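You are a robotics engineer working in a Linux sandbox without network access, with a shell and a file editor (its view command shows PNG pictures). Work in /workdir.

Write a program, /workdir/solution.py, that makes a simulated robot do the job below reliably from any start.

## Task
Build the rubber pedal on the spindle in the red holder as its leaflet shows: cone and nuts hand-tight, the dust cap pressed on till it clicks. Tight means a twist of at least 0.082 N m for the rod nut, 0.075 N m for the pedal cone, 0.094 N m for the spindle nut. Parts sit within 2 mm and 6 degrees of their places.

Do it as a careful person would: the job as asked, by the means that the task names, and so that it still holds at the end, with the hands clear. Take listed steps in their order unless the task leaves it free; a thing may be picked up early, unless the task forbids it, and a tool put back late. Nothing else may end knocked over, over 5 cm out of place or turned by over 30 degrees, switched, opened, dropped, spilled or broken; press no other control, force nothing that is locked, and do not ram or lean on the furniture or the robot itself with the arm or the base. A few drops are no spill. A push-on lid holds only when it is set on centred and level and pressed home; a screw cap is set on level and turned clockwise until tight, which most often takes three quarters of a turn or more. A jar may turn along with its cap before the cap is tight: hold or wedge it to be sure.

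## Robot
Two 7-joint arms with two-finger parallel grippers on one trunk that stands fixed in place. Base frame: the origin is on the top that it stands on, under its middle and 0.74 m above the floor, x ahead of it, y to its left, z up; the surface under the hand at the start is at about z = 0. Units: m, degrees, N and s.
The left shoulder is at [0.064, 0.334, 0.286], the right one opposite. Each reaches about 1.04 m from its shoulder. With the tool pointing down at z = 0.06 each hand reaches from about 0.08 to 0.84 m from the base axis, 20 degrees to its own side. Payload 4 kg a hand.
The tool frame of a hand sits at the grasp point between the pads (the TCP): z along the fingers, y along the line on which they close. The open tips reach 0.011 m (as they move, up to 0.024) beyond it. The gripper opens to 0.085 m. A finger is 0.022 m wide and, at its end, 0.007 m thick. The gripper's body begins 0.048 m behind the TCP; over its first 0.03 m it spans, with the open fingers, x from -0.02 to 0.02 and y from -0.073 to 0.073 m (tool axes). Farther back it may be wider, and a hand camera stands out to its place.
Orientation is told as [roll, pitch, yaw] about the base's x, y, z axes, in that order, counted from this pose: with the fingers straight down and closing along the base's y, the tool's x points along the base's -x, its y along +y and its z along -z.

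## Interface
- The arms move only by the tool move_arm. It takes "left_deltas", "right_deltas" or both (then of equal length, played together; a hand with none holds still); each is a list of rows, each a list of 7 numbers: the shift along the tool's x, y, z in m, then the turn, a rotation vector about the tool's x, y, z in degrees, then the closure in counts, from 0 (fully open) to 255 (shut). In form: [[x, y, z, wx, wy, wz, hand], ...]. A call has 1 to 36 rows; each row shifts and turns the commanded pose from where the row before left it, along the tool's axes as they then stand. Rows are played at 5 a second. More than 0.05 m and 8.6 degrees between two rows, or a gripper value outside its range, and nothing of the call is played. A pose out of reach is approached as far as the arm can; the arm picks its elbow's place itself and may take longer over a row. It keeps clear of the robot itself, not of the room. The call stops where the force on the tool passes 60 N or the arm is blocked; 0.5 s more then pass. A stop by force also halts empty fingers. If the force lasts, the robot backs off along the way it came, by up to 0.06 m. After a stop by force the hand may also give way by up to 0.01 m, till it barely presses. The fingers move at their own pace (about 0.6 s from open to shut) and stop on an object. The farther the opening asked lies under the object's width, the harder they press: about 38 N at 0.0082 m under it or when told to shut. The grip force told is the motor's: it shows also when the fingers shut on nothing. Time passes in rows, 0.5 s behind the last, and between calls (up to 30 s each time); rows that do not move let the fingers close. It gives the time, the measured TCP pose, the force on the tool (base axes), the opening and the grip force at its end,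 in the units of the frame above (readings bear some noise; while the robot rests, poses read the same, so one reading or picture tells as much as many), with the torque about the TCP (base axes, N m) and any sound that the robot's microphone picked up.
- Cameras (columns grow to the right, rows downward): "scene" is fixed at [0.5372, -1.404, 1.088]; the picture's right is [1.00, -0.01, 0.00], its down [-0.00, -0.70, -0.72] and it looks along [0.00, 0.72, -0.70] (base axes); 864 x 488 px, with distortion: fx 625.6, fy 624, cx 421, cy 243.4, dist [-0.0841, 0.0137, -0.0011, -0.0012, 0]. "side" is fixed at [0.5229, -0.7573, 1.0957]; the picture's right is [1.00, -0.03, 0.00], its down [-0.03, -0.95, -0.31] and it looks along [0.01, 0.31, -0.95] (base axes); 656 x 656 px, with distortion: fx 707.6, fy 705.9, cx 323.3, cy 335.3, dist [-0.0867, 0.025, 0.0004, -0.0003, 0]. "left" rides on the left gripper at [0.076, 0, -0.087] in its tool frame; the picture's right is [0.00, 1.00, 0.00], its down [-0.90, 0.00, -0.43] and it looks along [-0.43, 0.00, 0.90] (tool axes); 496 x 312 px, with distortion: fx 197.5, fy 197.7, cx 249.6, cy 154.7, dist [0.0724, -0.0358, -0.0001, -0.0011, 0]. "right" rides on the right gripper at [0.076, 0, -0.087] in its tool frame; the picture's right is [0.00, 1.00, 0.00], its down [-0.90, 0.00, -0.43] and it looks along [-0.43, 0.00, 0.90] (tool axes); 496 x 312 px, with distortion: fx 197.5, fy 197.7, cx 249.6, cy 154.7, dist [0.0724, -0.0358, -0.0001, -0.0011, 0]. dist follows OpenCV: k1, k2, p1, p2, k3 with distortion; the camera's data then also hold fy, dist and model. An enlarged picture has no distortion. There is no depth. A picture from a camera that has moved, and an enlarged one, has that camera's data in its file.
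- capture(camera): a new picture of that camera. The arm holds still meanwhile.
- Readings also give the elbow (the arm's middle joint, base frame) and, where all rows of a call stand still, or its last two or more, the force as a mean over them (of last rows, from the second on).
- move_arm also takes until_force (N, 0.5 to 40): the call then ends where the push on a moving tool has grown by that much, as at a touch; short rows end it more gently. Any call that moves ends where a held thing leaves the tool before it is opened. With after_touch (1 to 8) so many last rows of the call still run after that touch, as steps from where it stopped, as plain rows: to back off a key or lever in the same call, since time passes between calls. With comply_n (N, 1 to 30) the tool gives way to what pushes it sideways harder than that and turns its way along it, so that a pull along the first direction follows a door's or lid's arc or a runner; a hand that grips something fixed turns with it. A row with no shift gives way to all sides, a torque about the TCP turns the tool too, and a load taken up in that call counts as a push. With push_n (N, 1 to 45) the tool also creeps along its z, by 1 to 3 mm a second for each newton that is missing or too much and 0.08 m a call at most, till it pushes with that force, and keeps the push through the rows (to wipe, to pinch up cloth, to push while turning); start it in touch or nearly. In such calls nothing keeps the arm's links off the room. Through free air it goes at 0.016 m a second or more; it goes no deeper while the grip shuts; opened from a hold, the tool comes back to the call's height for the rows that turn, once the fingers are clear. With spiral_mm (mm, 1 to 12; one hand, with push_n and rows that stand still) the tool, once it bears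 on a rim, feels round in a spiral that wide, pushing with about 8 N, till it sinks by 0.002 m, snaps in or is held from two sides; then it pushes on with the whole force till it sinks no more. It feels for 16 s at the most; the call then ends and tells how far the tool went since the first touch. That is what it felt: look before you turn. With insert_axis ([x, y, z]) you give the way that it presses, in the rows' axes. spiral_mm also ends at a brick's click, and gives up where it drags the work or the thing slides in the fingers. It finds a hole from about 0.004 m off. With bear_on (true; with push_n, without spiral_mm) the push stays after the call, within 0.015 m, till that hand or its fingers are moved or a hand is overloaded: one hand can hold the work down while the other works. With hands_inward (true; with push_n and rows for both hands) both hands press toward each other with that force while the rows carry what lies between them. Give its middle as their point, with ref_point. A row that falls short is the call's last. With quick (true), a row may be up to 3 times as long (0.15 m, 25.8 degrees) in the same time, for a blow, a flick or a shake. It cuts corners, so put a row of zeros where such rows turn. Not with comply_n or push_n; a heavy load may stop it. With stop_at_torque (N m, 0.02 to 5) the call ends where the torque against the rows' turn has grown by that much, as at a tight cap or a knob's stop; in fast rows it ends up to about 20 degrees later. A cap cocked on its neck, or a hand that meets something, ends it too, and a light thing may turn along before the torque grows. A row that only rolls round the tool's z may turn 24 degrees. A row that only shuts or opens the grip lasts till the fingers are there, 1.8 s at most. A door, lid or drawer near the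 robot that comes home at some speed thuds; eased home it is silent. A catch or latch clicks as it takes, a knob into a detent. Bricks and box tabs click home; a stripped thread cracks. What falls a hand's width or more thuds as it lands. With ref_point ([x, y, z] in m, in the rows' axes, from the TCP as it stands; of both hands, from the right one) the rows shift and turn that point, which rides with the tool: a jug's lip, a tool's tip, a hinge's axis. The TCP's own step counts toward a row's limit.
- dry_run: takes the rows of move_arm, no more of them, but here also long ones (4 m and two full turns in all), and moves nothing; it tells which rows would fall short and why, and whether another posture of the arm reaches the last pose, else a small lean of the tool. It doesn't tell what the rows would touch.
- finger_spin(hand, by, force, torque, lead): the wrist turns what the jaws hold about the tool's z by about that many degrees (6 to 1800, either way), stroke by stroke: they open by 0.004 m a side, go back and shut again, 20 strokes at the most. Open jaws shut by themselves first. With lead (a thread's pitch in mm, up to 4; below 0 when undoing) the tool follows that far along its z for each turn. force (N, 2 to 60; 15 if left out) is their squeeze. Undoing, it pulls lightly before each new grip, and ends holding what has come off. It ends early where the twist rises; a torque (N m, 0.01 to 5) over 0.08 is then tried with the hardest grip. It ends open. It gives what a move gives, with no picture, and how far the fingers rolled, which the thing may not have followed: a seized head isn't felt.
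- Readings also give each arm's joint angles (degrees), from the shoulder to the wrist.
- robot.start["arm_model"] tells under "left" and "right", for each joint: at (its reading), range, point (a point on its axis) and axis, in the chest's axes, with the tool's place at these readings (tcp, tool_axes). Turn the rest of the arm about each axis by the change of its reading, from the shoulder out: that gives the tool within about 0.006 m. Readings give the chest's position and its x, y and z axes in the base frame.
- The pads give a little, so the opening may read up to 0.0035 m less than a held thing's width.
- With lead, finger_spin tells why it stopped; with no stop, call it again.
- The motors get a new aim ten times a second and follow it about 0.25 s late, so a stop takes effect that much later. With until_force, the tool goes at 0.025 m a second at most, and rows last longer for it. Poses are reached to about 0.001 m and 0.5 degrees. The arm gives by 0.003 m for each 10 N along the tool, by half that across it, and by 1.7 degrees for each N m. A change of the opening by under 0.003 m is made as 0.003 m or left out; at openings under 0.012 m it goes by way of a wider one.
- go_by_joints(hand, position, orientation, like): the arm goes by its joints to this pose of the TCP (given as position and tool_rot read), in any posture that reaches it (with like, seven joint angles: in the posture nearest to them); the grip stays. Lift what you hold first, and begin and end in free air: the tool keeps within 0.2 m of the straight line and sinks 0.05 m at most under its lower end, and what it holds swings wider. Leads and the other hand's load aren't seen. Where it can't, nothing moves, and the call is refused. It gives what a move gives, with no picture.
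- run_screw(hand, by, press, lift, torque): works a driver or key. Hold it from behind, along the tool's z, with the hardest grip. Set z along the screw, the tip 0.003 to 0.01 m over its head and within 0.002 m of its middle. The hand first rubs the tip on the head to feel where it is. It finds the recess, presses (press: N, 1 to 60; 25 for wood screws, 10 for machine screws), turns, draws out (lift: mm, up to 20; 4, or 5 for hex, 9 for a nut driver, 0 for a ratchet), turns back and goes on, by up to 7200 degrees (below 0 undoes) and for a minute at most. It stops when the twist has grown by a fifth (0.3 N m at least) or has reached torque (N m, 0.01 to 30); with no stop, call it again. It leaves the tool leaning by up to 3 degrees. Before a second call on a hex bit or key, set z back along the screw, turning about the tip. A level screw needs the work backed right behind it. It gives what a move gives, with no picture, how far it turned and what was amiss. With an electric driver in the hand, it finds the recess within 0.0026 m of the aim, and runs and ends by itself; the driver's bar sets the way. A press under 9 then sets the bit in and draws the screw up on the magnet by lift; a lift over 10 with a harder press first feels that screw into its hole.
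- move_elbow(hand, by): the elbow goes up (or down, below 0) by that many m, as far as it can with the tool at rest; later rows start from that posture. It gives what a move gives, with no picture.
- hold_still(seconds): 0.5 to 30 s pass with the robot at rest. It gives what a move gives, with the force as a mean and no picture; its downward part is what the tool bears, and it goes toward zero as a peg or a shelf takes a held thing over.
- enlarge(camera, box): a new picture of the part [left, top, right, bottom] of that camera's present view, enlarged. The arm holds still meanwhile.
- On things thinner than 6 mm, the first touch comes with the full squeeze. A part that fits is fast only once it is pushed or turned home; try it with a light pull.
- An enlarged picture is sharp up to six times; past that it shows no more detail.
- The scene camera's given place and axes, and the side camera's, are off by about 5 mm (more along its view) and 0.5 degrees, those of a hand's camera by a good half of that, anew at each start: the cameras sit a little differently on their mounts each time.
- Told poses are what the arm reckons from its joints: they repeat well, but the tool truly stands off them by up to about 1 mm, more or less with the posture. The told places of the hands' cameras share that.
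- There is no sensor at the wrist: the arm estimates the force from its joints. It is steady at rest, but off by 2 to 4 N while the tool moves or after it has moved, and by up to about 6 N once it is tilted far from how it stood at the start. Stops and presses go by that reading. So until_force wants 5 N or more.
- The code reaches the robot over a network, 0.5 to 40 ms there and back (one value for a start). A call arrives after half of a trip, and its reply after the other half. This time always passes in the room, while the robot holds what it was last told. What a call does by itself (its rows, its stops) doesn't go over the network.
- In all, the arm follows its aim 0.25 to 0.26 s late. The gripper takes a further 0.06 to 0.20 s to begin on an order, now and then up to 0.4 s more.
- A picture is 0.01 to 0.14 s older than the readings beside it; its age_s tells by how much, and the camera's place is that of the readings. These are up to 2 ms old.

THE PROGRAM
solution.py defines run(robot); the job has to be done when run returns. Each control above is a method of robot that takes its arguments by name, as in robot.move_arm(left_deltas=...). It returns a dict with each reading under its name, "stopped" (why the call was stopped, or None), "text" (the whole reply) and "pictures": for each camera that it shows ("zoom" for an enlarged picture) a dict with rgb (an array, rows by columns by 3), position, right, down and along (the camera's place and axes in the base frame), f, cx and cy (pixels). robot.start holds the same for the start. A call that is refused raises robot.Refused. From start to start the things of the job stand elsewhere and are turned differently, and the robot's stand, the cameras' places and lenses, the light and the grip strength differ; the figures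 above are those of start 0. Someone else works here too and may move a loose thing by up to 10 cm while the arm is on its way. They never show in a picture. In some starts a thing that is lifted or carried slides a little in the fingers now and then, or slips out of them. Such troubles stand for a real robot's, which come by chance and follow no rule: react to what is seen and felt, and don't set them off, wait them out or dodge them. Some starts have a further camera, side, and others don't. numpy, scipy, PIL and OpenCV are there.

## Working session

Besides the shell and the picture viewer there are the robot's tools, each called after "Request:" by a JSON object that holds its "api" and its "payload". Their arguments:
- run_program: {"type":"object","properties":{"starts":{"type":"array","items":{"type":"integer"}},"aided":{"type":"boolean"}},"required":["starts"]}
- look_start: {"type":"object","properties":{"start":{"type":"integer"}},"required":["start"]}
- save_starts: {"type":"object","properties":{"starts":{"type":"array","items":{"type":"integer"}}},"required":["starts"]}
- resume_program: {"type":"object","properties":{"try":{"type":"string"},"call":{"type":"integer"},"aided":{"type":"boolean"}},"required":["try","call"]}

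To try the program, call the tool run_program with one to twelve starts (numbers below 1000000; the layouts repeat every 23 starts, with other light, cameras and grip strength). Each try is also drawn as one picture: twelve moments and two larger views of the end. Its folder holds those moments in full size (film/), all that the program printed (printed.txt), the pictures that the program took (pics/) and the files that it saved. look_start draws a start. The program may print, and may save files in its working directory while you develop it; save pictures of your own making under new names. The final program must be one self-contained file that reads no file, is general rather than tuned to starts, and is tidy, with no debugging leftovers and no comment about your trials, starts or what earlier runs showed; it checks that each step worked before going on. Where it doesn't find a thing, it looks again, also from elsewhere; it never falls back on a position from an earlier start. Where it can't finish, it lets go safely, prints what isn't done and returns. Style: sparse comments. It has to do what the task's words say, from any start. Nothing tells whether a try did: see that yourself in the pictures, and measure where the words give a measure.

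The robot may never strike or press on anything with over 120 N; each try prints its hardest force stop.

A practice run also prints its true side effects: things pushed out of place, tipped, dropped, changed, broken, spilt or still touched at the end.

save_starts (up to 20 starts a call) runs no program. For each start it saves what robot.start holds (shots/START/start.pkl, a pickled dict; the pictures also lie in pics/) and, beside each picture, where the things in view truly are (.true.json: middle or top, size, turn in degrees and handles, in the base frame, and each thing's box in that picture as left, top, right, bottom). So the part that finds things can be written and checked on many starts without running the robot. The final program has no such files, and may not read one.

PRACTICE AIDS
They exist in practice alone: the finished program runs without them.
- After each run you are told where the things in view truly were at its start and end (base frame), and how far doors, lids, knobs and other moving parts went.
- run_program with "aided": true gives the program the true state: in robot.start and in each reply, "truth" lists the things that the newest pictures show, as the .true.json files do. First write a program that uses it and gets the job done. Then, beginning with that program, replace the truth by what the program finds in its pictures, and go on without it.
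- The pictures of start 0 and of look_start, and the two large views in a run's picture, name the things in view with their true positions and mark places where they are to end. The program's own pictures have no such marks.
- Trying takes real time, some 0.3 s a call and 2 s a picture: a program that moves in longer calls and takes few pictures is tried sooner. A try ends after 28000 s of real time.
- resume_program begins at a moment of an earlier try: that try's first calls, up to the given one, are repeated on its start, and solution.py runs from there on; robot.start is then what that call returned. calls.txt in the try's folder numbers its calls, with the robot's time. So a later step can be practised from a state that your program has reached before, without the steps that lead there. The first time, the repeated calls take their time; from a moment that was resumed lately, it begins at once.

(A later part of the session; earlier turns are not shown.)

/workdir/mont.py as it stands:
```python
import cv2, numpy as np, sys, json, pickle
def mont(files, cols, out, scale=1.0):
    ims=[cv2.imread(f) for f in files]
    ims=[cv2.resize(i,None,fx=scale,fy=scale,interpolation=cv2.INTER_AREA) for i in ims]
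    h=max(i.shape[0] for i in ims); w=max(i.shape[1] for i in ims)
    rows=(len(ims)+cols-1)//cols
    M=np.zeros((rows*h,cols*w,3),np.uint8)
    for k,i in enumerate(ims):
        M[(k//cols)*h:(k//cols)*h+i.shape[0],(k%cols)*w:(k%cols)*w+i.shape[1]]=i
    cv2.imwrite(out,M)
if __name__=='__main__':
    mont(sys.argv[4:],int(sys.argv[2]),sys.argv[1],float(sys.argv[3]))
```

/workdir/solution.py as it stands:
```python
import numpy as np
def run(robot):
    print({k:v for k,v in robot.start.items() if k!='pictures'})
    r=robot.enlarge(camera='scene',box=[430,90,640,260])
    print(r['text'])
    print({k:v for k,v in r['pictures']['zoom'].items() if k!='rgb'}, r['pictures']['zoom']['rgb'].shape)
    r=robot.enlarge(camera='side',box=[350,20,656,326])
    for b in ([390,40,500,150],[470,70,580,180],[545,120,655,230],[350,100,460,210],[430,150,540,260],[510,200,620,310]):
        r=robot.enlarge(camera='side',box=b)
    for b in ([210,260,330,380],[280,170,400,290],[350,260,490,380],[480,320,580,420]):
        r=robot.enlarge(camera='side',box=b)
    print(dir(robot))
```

View /workdir/tmp/m1.png

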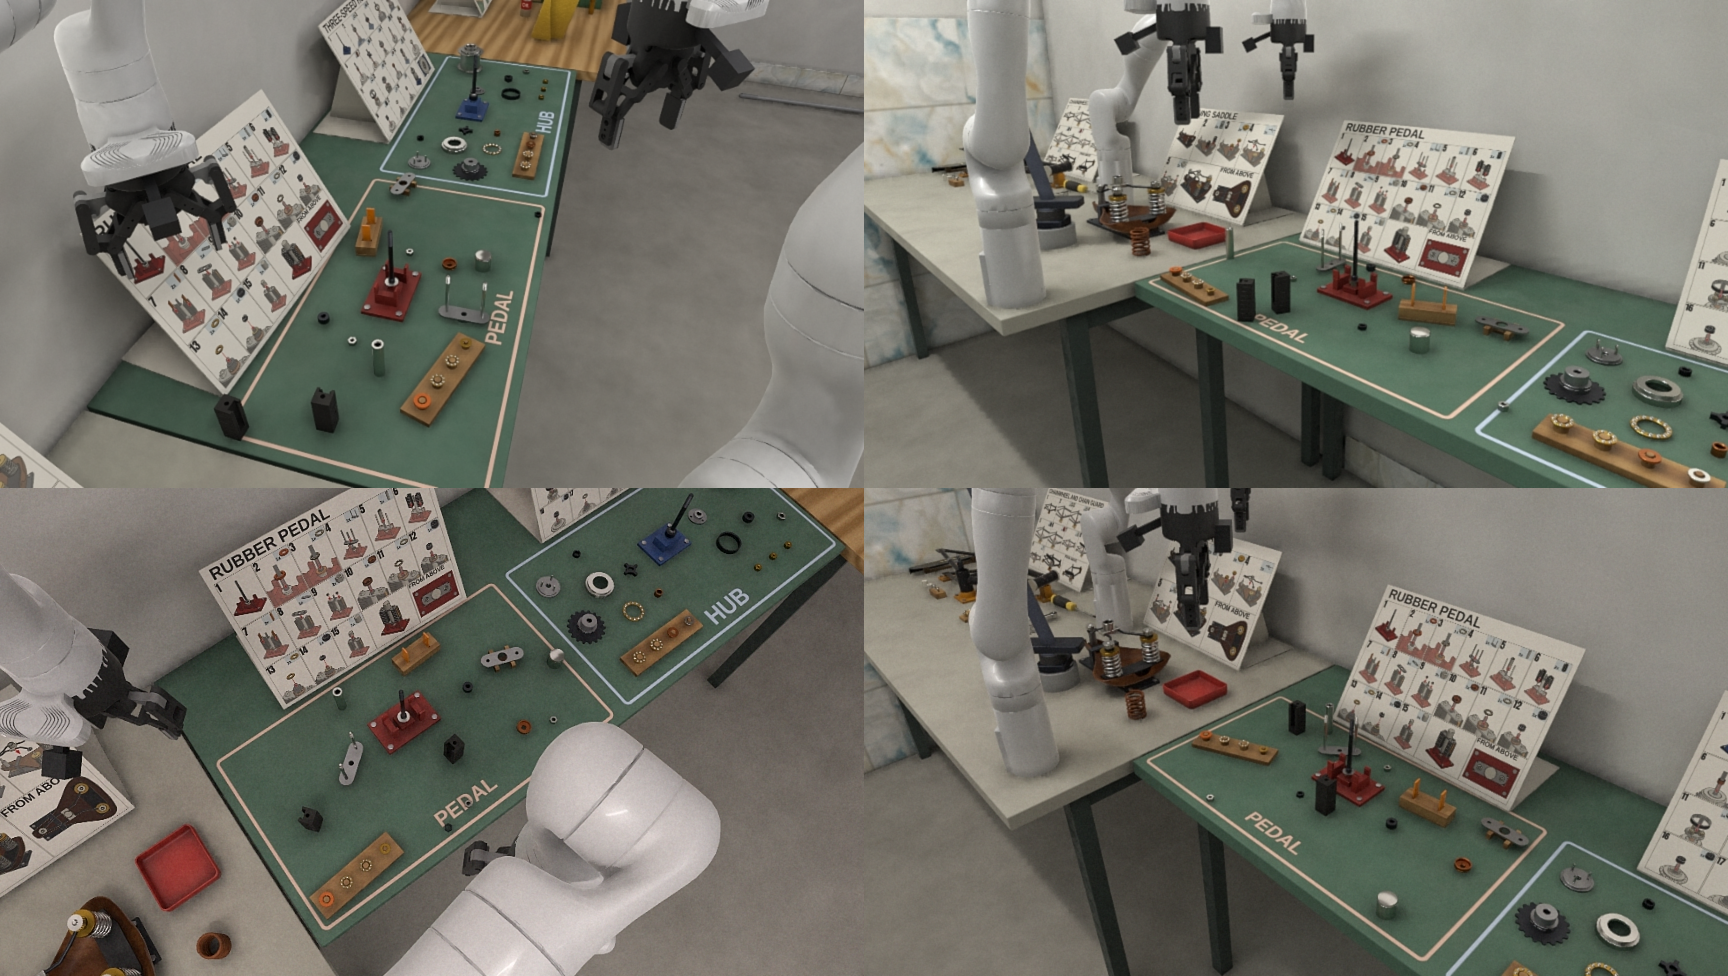

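View /workdir/tmp/m2.png

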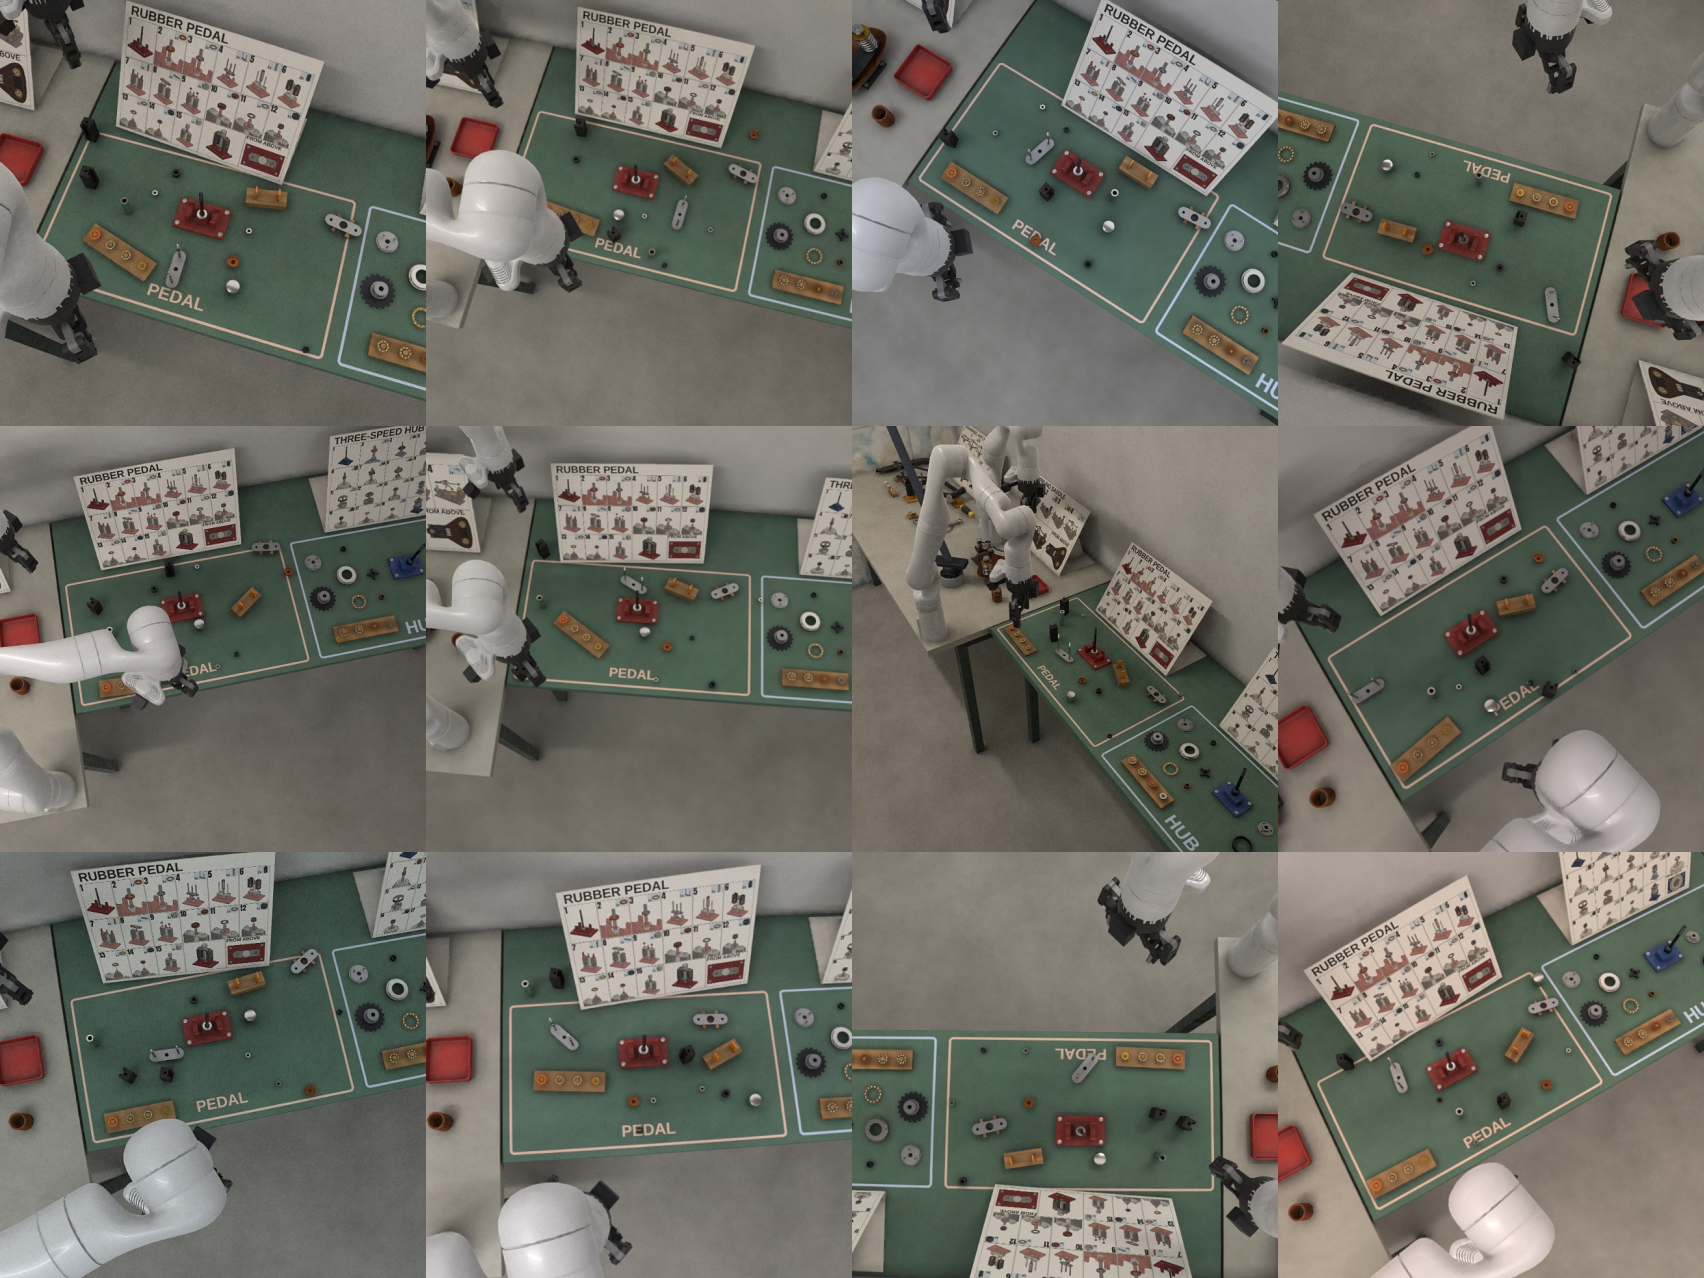

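```bash
mkdir -p /workdir/src /workdir/exp; cd /workdir; cat > exp/base.py <<'E'
import numpy as np, cv2, time
from scipy.spatial.transform import Rotation as Rot
R0=np.diag([-1.,1.,-1.])
def rot_of(rpy): return Rot.from_euler('xyz',rpy,degrees=True).as_matrix()@R0
def rpy_of(R): return Rot.from_matrix(R@R0).as_euler('xyz',degrees=True)
def hand_rot(heading,tilt=0.,roll=0.):
    # heading: direction (deg) of the camera side; tilt>0 points the fingers that way
    return Rot.from_euler('z',heading+180,degrees=True).as_matrix()@R0@Rot.from_euler('y',tilt,degrees=True).as_matrix()@Rot.from_euler('x',roll,degrees=True).as_matrix()
class Arm:
    def __init__(s,robot,side):
        s.r=robot; s.side=side; s.grip=0; s.take(robot.start)
    def take(s,r):
        s.last=r; k=s.side
        if k+'_position' in r:
            s.p=np.array(r[k+'_position'],float); s.R=rot_of(r[k+'_tool_rot']); s.q=np.array(r[k+'_joint angles'])
            s.F=np.array(r[k+'_ft_force']); s.gap=r[k+'_finger_gap']; s.gf=r[k+'_grasp_force']
        return r
    def rows(s,p,R,step=0.04,turn=8.,p0=None,R0_=None):
        p0=s.p if p0 is None else p0; Ra=s.R if R0_ is None else R0_
        rv=Rot.from_matrix(Ra.T@R).as_rotvec(degrees=True); d=np.asarray(p)-p0
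        n=int(max(1,np.ceil(np.linalg.norm(d)/step),np.ceil(np.linalg.norm(rv)/turn)))
        out=[]; dR=Rot.from_rotvec(rv/n,degrees=True).as_matrix()
        for i in range(n):
            out.append([*map(float,Ra.T@d/n),*map(float,rv/n),s.grip]); Ra=Ra@dR
        return out
    def play(s,rows,**kw):
        for i in range(0,len(rows),36):
            r=s.take(s.r.move_arm(**{s.side+'_deltas':rows[i:i+36]},**kw))
            if r['stopped']: break
        return r
    def go(s,p,R=None,step=0.04,**kw):
        R=s.R if R is None else R
        r=s.play(s.rows(p,R,step),**kw)
        print('go',np.round(p,4),'err mm',np.round((s.p-p)*1e3,2),'deg',np.round(Rot.from_matrix(s.R@R.T).as_rotvec(degrees=True),2),'q',s.q,'F',s.F,r['stopped'],'t',r['time_s'])
        return r
    def set(s,g,n=1):
        s.grip=g; r=s.play([[0,0,0,0,0,0,g]]*n); print('grip',g,s.gap,s.gf,s.p); return r
E
cat > exp/e1.py <<'E'
def run(robot):
    import os,sys
    print(os.getcwd(), sys.path, os.cpu_count())
    A=Arm(robot,'right'); L=Arm(robot,'left')
    t=time.time()
    r=L.go(np.array([0.36,0.10,0.45])); print(time.time()-t); print(r['text']); print(r.keys(), r['pictures'].keys())
    A.go(A.p,hand_rot(180+80)); A.go(A.p,hand_rot(180+160))
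    r=A.go(np.array([0.55,-0.40,0.30]),hand_rot(-10,25.5))
    A.go(np.array([0.55,-0.40,0.30]),hand_rot(-10,25.5))
    A.go(np.array([0.55,-0.40,0.30]),hand_rot(-10,25.5))
    A.set(0);A.set(0)
    t=time.time(); r=robot.capture(camera='right'); print(time.time()-t); print(r['text'],r.keys())
    for b in ([0,0,496,312],[124,78,372,234],[200,100,300,200],[208,130,290,182],[208,100,260,182]):
        t=time.time(); r=robot.enlarge(camera='right',box=b); z=r['pictures']['zoom']; print(time.time()-t,r['text'],z['rgb'].shape,z['f'],z['cx'],z['cy'])
    for g in (100,180,220,255,0):
        A.set(g); robot.enlarge(camera='right',box=[150,160,350,312])
    print(robot.dry_run(right_deltas=[[0.3,0,0,0,0,0,0]]))
E
cat > mk.sh <<'E'
#!/bin/bash
cat "$@" > /workdir/solution.py
E
chmod +x mk.sh; ./mk.sh exp/base.py exp/e1.py
```

```text
(no output)
```

Request:
{"api": "run_program", "payload": {"starts": [0]}}

```text
start 0: the program ran to its end; ended at 18 s after 25 calls; force stops 0; side effects: none; picture: runs/003_start0/film.png
truly, at the start (base frame, m): dust seal middle [0.404, -0.333, 0.021], turned -36.0 degrees; pedal ball race middle [0.438, -0.358, 0.021], turned -36.0 degrees; inner plate middle [0.521, -0.26, 0.043], turned -55.0 degrees; pedal barrel middle [0.567, -0.233, 0.033], turned -3.0 degrees; tread block middle [0.587, -0.174, 0.033], turned 4.0 degrees; tread block middle [0.635, -0.262, 0.033], turned 73.0 degrees; pedal reflector middle [0.748, -0.331, 0.031], turned -46.0 degrees; pedal reflector middle [0.783, -0.366, 0.031], turned -46.0 degrees; outer plate middle [0.863, -0.455, 0.014], turned -45.0 degrees; race cup middle [0.703, -0.356, 0.005], turned -46.0 degrees; pedal ball race middle [0.472, -0.382, 0.021], turned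 -36.0 degrees; brass washer middle [0.506, -0.407, 0.02], turned -36.0 degrees; rod nut middle [0.488, -0.534, 0.004], turned 63.0 degrees; rod nut middle [0.842, -0.503, 0.004], turned 98.0 degrees; pedal cone middle [0.836, -0.632, 0.007], turned -120.0 degrees; spindle nut middle [0.74, -0.51, 0.004], turned -163.0 degrees
truly, at the end (base frame, m): dust seal middle [0.404, -0.333, 0.021], turned -36.0 degrees; pedal ball race middle [0.438, -0.358, 0.021], turned -36.0 degrees; inner plate middle [0.521, -0.26, 0.043], turned -55.0 degrees; pedal barrel middle [0.567, -0.233, 0.033], turned -3.0 degrees; tread block middle [0.587, -0.174, 0.033], turned 4.0 degrees; tread block middle [0.635, -0.262, 0.033], turned 73.0 degrees; pedal reflector middle [0.748, -0.331, 0.031], turned -46.0 degrees; pedal reflector middle [0.783, -0.366, 0.031], turned -46.0 degrees; outer plate middle [0.863, -0.455, 0.014], turned -45.0 degrees; race cup middle [0.703, -0.356, 0.005], turned -46.0 degrees; pedal ball race middle [0.472, -0.382, 0.021], turned -36.0 degrees; brass washer middle [0.506, -0.407, 0.02], turned -36.0 degrees; rod nut middle [0.488, -0.534, 0.004], turned 63.0 degrees; rod nut middle [0.842, -0.503, 0.004], turned 98.0 degrees; pedal cone middle [0.836, -0.632, 0.007], turned -120.0 degrees; spindle nut middle [0.74, -0.51, 0.004], turned -163.0 degrees
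torque', 'left_finger_gap', 'left_grasp_force', 'left_joint angles', 'left_elbow', 'right_position', 'right_tool_rot', 'right_ft_force', 'right_wrist_torque', 'right_finger_gap', 'right_grasp_force', 'right_joint angles', 'right_elbow', "left joints allow a turn about the tool's z of", 'chest position', 'chest axes', 'pictures']) dict_keys([])
go [ 0.4102 -0.474   0.3711] err mm [-0.1 -0.2 -0.1] deg [-0.06  0.21 -0.  ] q [ 14.9  10.4  46.2  86.   -7.3  86.9 -68.8] F [-1.3  0.3 -0.4] None t 4.3
go [ 0.4101 -0.4742  0.371 ] err mm [0.5 0.3 0.1] deg [-0.01 -0.32  0.  ] q [ 5.7  9.1 34.2 86.1 -5.2 86.2  8.6] F [-0.5 -0.6 -1.4] None t 7.0
go [ 0.55 -0.4   0.3 ] err mm [-1.1 -0.3 -0.6] deg [0.11 0.08 0.04] q [ 17.4  10.1  29.9 103.7  -8.2  42.3   5.8] F [ 0.8 -1.  -2. ] None t 8.8
go [ 0.55 -0.4   0.3 ] err mm [ 0.5  0.1 -0.4] deg [0.11 0.08 0.04] q [ 17.3  10.2  29.8 103.5  -8.3  42.3   5.8] F [ 0.3 -0.1 -1.7] None t 9.5
go [ 0.55 -0.4   0.3 ] err mm [0.7 0.  0.9] deg [-0.36  0.06  0.03] q [ 17.9  10.1  30.  103.5  -7.4  42.3   5. ] F [ 0.1 -0.2 -1.9] None t 10.2
grip 0 0.0853 0.0 [ 0.5507 -0.4001  0.3007]
grip 0 0.0853 0.1 [ 0.5507 -0.4001  0.3007]
0.9862051010131836
taken dict_keys(['stopped', 'text', 'taken', 'pictures'])
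0.7065417766571045 0.97 times; it has an f, cx and cy of its own (312, 496, 3) 192.3 248.4 154.0
0.5845093727111816 2.02 times; it has an f, cx and cy of its own (312, 496, 3) 398.9 250.5 153.1
0.593285322189331 3.13 times; it has an f, cx and cy of its own (312, 496, 3) 619.0 246.6 170.2
0.5073709487915039 6.00 times; it has an f, cx and cy of its own (312, 496, 3) 1184.8 251.2 148.0
0.5210392475128174 3.82 times; it has an f, cx and cy of its own (312, 496, 3) 754.1 307.0 207.4
grip 100 0.052 0.0 [ 0.5506 -0.4001  0.3007]
grip 180 0.0253 0.1 [ 0.5506 -0.4001  0.3006]
grip 220 0.0112 0.0 [ 0.5506 -0.4001  0.3006]
grip 255 0.0 28.6 [ 0.5506 -0.4001  0.3006]
grip 0 0.0853 0.0 [ 0.5506 -0.4001  0.3005]
{'stopped': None, 'text': 'right hand would fall short: row 1 (row 1: joint 4 at its end (1 is at the shoulder); short by 0.025 m and 0.0 degrees; no clear posture reaches the last pose from here; it does with the tool turned by [-3.0, -15.0, 0.0] degrees about the base axes)', 'right hand would fall short': 'row 1 (row 1: joint 4 at its end (1 is at the shoulder); short by 0.025 m and 0.0 degrees; no clear posture reaches the last pose from here; it does with the tool turned by [-3.0, -15.0, 0.0] degrees about the base axes)', 'pictures': {}}
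```

```bash
cd /workdir; head -c 2200 runs/003_start0/printed.txt; ls runs/003_start0/pics; cd runs/003_start0/pics; python3 /workdir/mont.py /workdir/tmp/m1.png 3 1 $(ls 0*_right.png | tail -1) $(ls *zoom.png)
```

```text
go [0.36 0.1  0.45] err mm [-0.1  0.1  0. ] deg [-0.1 -0.1 -0. ] q [ 34.1   9.3  -4.   70.    0.6 100.4 142. ] F [-1.3  1.8 -1.2] None t 1.6
1.6423673629760742
time_s: 1.6
left_position: [0.3599, 0.1001, 0.45]
left_tool_rot: [-0.2, -0.2, 0.0]
left_ft_force: [-1.3, 1.8, -1.2]
left_wrist_torque: [-0.16, -0.22, -0.06]
left_finger_gap: 0.0853
left_grasp_force: 0.0
left_joint angles: [34.1, 9.3, -4.0, 70.0, 0.6, 100.4, 142.0]
left_elbow: [0.1191, 0.2959, 0.701]
right_position: [0.4102, -0.474, 0.371]
right_tool_rot: [0.1, 0.0, -0.1]
right_ft_force: [0.3, 0.0, -0.1]
right_wrist_torque: [-0.02, 0.01, 0.0]
right_finger_gap: 0.0853
right_grasp_force: 0.0
right_joint angles: [25.7, 12.7, 61.8, 86.4, -11.2, 87.6, -144.2]
right_elbow: [0.152, -0.2951, 0.6952]
left joints allow a turn about the tool's z of: [30.0, -320.0]
chest position: [-0.0002, -0.0, 0.2857]
chest axes: [[1.0, 0.0, 0.0], [0.0, 1.0, 0.0], [0.0, 0.0, 1.0]]
dict_keys(['stopped', 'text', 'time_s', 'left_position', 'left_tool_rot', 'left_ft_force', 'left_wrist_torque', 'left_finger_gap', 'left_grasp_force', 'left_joint angles', 'left_elbow', 'right_position', 'right_tool_rot', 'right_ft_force', 'right_wrist_torque', 'right_finger_gap', 'right_grasp_force', 'right_joint angles', 'right_elbow', "left joints allow a turn about the tool's z of", 'chest position', 'chest axes', 'pictures']) dict_keys([])
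go [ 0.4102 -0.474   0.3711] err mm [-0.1 -0.2 -0.1] deg [-0.06  0.21 -0.  ] q [ 14.9  10.4  46.2  86.   -7.3  86.9 -68.8] F [-1.3  0.3 -0.4] None t 4.3
go [ 0.4101 -0.4742  0.371 ] err mm [0.5 0.3 0.1] deg [-0.01 -0.32  0.  ] q [ 5.7  9.1 34.2 86.1 -5.2 86.2  8.6] F [-0.5 -0.6 -1.4] None t 7.0
go [ 0.55 -0.4   0.3 ] err mm [-1.1 -0.3 -0.6] deg [0.11 0.08 0.04] q [ 17.4  10.1  29.9 103.7  -8.2  42.3   5.8]000_left.json
000_left.png
000_right.json
000_right.png
000_scene.json
000_scene.png
000_side.json
000_side.png
010_right.json
010_right.png
011_zoom.json
011_zoom.png
012_zoom.json
012_zoom.png
013_zoom.json
013_zoom.png
014_zoom.json
014_zoom.png
015_zoom.json
015_zoom.png
018_zoom.json
018_zoom.png
020_zoom.json
020_zoom.png
022_zoom.json
022_zoom.png
024_zoom.json
024_zoom.png
026_zoom.json
026_zoom.png
```

View /workdir/tmp/m1.png

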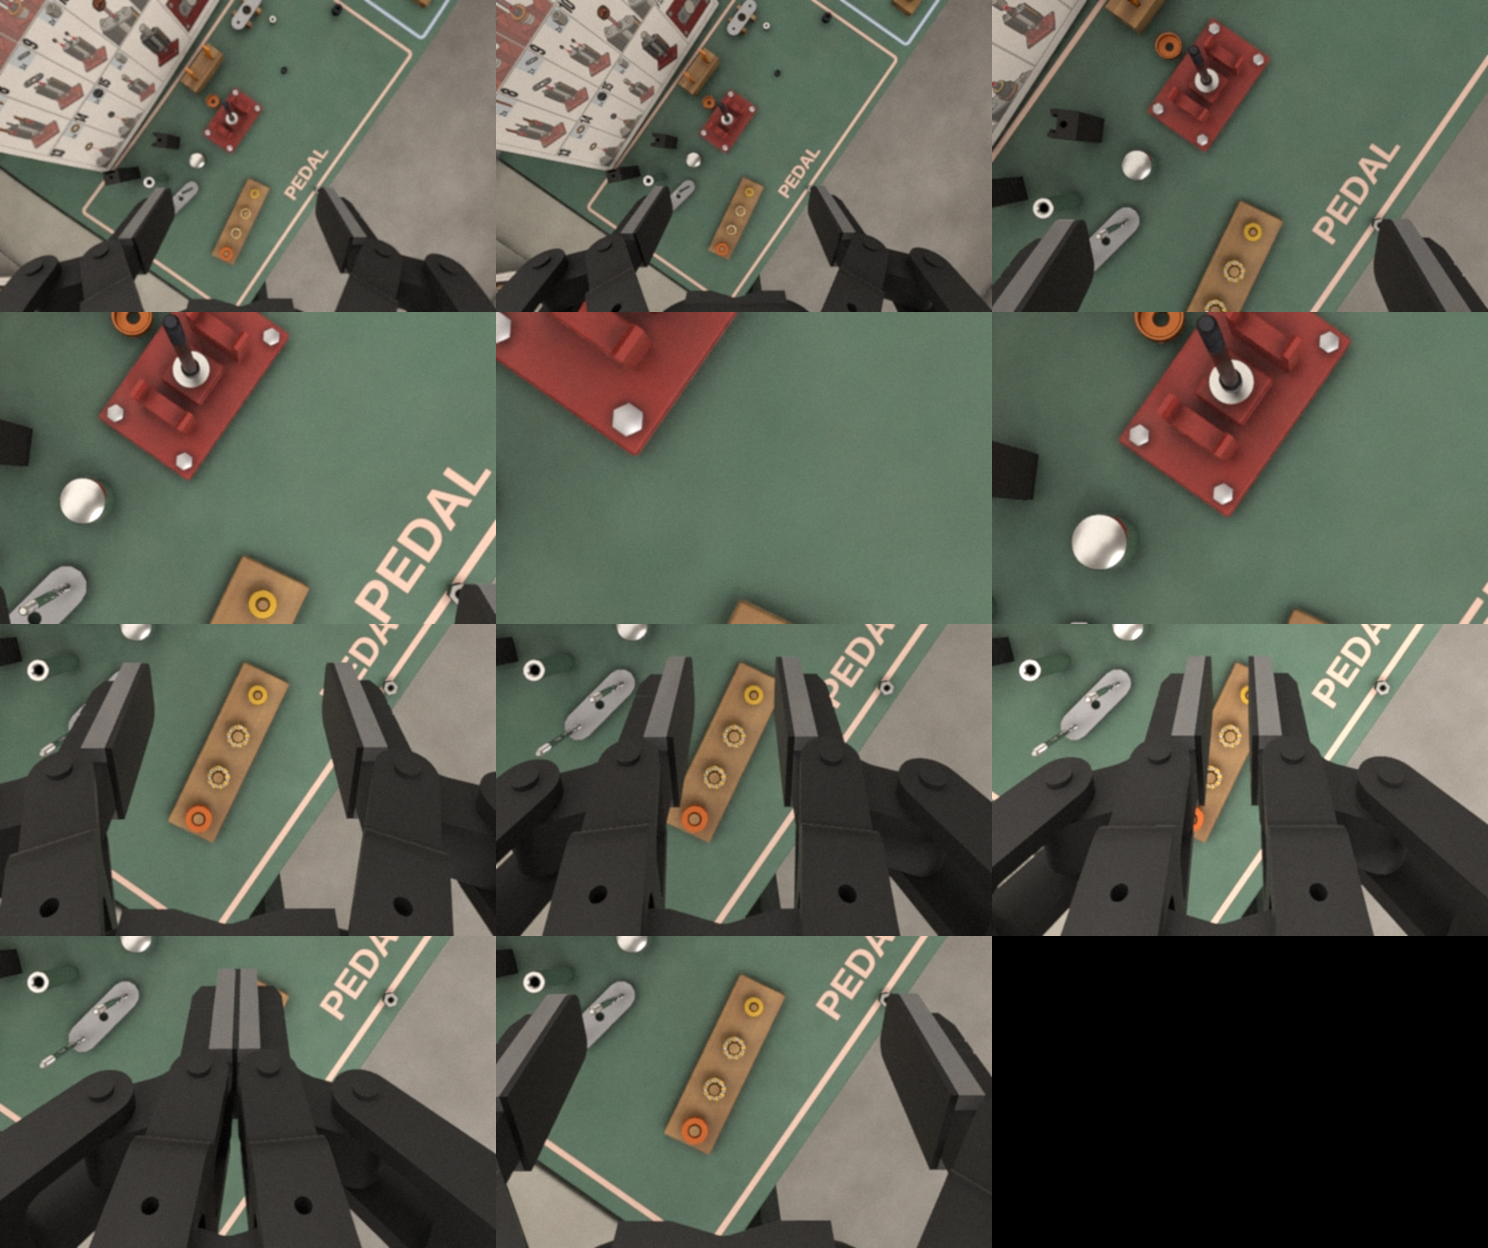

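```bash
cd /workdir; cat > exp/e2.py <<'E'
def run(robot):
    A=Arm(robot,'right'); L=Arm(robot,'left')
    L.go(np.array([0.36,0.10,0.45]))
    A.go(A.p,hand_rot(180+80)); A.go(A.p,hand_rot(180+160))
    A.go(np.array([0.66,-0.39,0.20]),hand_rot(-10,0))
    def step(d,n=1,w=(0,0,0),z=0):
        p=A.p.copy(); R=A.R.copy()
        r=A.play([[*map(float,np.array(d)/1e3/n),*w,0]]*n+[[0,0,0,0,0,0,0]]*z)
        print(d,n,z,'moved',np.round(R.T@(A.p-p)*1e3,2),'rot',np.round(Rot.from_matrix(R.T@A.R).as_rotvec(degrees=True),2),'abs',A.p,A.q,A.F,r['time_s'])
    for i in range(3): step([0,0,0])
    for i in range(8): step([0.3,0,0])
    for i in range(8): step([-0.3,0,0])
    for i in range(6): step([0,0.3,0])
    for i in range(6): step([0,-0.3,0])
    for i in range(6): step([0,0,0.3])
    for i in range(6): step([0,0,-0.3])
    for i in range(4): step([2,0,0])
    for i in range(4): step([-2,0,0])
    for i in range(4): step([0,2,0])
    for i in range(4): step([0,-2,0])
    for i in range(4): step([0,0,10],4)
    for i in range(4): step([0,0,-10],4)
    for i in range(2): step([0,0,20],1,z=3)
    for i in range(2): step([0,0,-20],1,z=3)
E
./mk.sh exp/base.py exp/e2.py
```

```text
(no output)
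```

Request:
{"api": "run_program", "payload": {"starts": [0]}}

```text
start 0: the program ran to its end; ended at 68 s after 75 calls; force stops 0; side effects: none; picture: runs/004_start0/film.png
truly, at the start (base frame, m): dust seal middle [0.404, -0.333, 0.021], turned -36.0 degrees; pedal ball race middle [0.438, -0.358, 0.021], turned -36.0 degrees; inner plate middle [0.521, -0.26, 0.043], turned -55.0 degrees; pedal barrel middle [0.567, -0.233, 0.033], turned -3.0 degrees; tread block middle [0.587, -0.174, 0.033], turned 4.0 degrees; tread block middle [0.635, -0.262, 0.033], turned 73.0 degrees; pedal reflector middle [0.748, -0.331, 0.031], turned -46.0 degrees; pedal reflector middle [0.783, -0.366, 0.031], turned -46.0 degrees; outer plate middle [0.863, -0.455, 0.014], turned -45.0 degrees; race cup middle [0.703, -0.356, 0.005], turned -46.0 degrees; pedal ball race middle [0.472, -0.382, 0.021], turned -36.0 degrees; brass washer middle [0.506, -0.407, 0.02], turned -36.0 degrees; rod nut middle [0.488, -0.534, 0.004], turned 63.0 degrees; rod nut middle [0.842, -0.503, 0.004], turned 98.0 degrees; pedal cone middle [0.836, -0.632, 0.007], turned -120.0 degrees; spindle nut middle [0.74, -0.51, 0.004], turned -163.0 degrees
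truly, at the end (base frame, m): dust seal middle [0.404, -0.333, 0.021], turned -36.0 degrees; pedal ball race middle [0.438, -0.358, 0.021], turned -36.0 degrees; inner plate middle [0.521, -0.26, 0.043], turned -55.0 degrees; pedal barrel middle [0.567, -0.233, 0.033], turned -3.0 degrees; tread block middle [0.587, -0.174, 0.033], turned 4.0 degrees; tread block middle [0.635, -0.262, 0.033], turned 73.0 degrees; pedal reflector middle [0.748, -0.331, 0.031], turned -46.0 degrees; pedal reflector middle [0.783, -0.366, 0.031], turned -46.0 degrees; outer plate middle [0.863, -0.455, 0.014], turned -45.0 degrees; race cup middle [0.703, -0.356, 0.005], turned -46.0 degrees; pedal ball race middle [0.472, -0.382, 0.021], turned -36.0 degrees; brass washer middle [0.506, -0.407, 0.02], turned -36.0 degrees; rod nut middle [0.488, -0.534, 0.004], turned 63.0 degrees; rod nut middle [0.842, -0.503, 0.004], turned 98.0 degrees; pedal cone middle [0.836, -0.632, 0.007], turned -120.0 degrees; spindle nut middle [0.74, -0.51, 0.004], turned -163.0 degrees
. ] [-0.7  0.6 -1.6] 49.3
[0, -2, 0] 1 0 moved [ 0.19 -1.76  0.09] rot [0. 0. 0.] abs [ 0.6579 -0.3963  0.1989] [  5.5  46.1  26.8  59.8 -19.2  78.1   7.9] [-0.7  0.5 -1.5] 50.0
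[0, -2, 0] 1 0 moved [ 0.37 -2.5  -0.21] rot [0. 0. 0.] abs [ 0.6587 -0.3939  0.1991] [  5.7  46.2  26.8  59.6 -19.2  78.2   7.6] [ 0.2 -0.8 -1.4] 50.8
[0, -2, 0] 1 0 moved [-0.45 -1.95  0.19] rot [0. 0. 0.] abs [ 0.6586 -0.3919  0.1989] [  5.9  46.1  26.8  59.7 -19.2  78.2   7.4] [-0.1 -0.9 -1.1] 51.5
[0, -2, 0] 1 0 moved [ 0.09 -2.35 -0.01] rot [0. 0. 0.] abs [ 0.6591 -0.3896  0.1989] [  6.1  46.2  26.8  59.5 -19.2  78.3   7.1] [-0.2  0.  -0.9] 52.2
[0, 0, 10] 4 0 moved [0.35 0.11 9.2 ] rot [0. 0. 0.] abs [ 0.6594 -0.3898  0.1897] [  6.1  46.6  26.6  60.5 -19.3  76.9   7.3] [-0.5  1.4 -1.1] 53.5
[0, 0, 10] 4 0 moved [ 0.03  0.06 10.  ] rot [0. 0. 0.] abs [ 0.6594 -0.3899  0.1797] [  6.1  47.1  26.4  61.5 -19.5  75.5   7.5] [-0.1  0.5 -0.8] 54.9
[0, 0, 10] 4 0 moved [-0.38  0.03 10.1 ] rot [0. 0. 0.] abs [ 0.659  -0.3899  0.1696] [  6.8  47.7  27.7  62.7 -20.7  74.3   8.4] [0.3 0.8 0.1] 56.2
[0, 0, 10] 4 0 moved [-0.14  0.19 11.3 ] rot [ 0.  -0.1 -0. ] abs [ 0.6588 -0.3901  0.1583] [  6.8  48.3  27.4  63.7 -20.9  72.8   8.6] [-0.6 -1.3  0.4] 57.5
[0, 0, -10] 4 0 moved [  0.12  -0.19 -11.3 ] rot [-0.   0.1  0. ] abs [ 0.659  -0.3899  0.1696] [  6.8  47.6  27.5  62.8 -20.6  74.1   8.4] [ 0.1 -0.9 -1.7] 58.8
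[0, 0, -10] 4 0 moved [  0.3    0.08 -10.2 ] rot [-0.   0.1  0. ] abs [ 0.6593 -0.39    0.1798] [  6.7  47.1  27.6  61.7 -20.3  75.6   8.1] [ 0.3 -0.8 -2.7] 60.2
[0, 0, -10] 4 0 moved [-0.43 -0.09 -9.6 ] rot [0. 0. 0.] abs [ 0.6589 -0.3898  0.1894] [  6.6  46.6  27.6  60.8 -20.1  76.9   7.8] [ 0.7 -2.  -2.4] 61.5
[0, 0, -10] 4 0 moved [  0.63   0.13 -10.9 ] rot [ 0.1 -0.  -0. ] abs [ 0.6595 -0.39    0.2003] [  6.4  46.2  27.7  59.5 -19.9  78.4   7.5] [-1.1 -1.7 -1.8] 62.8
[0, 0, 20] 1 3 moved [-0.97  0.24 20.9 ] rot [-0.1 -0.1 -0. ] abs [ 0.6585 -0.3901  0.1794] [  6.5  47.1  27.3  61.9 -20.1  75.4   8. ] [ 1.3 -0.6 -0.2] 64.1
[0, 0, 20] 1 3 moved [ 0.13 -0.09 20.1 ] rot [0. 0. 0.] abs [ 0.6586 -0.3901  0.1593] [  6.5  48.1  26.8  63.7 -20.4  72.6   8.3] [1.  0.7 0.6] 65.5
[0, 0, -20] 1 3 moved [  0.6   -0.35 -20.1 ] rot [0. 0. 0.] abs [ 0.6593 -0.3898  0.1794] [  6.4  47.1  26.9  61.7 -19.9  75.5   7.8] [ 0.3  0.2 -0.4] 66.8
[0, 0, -20] 1 3 moved [ -0.14   0.6  -20.  ] rot [0. 0. 0.] abs [ 0.6591 -0.3903  0.1994] [  6.1  46.2  27.   59.6 -19.4  78.3   7.3] [ 1.6  0.  -1.3] 68.1
```

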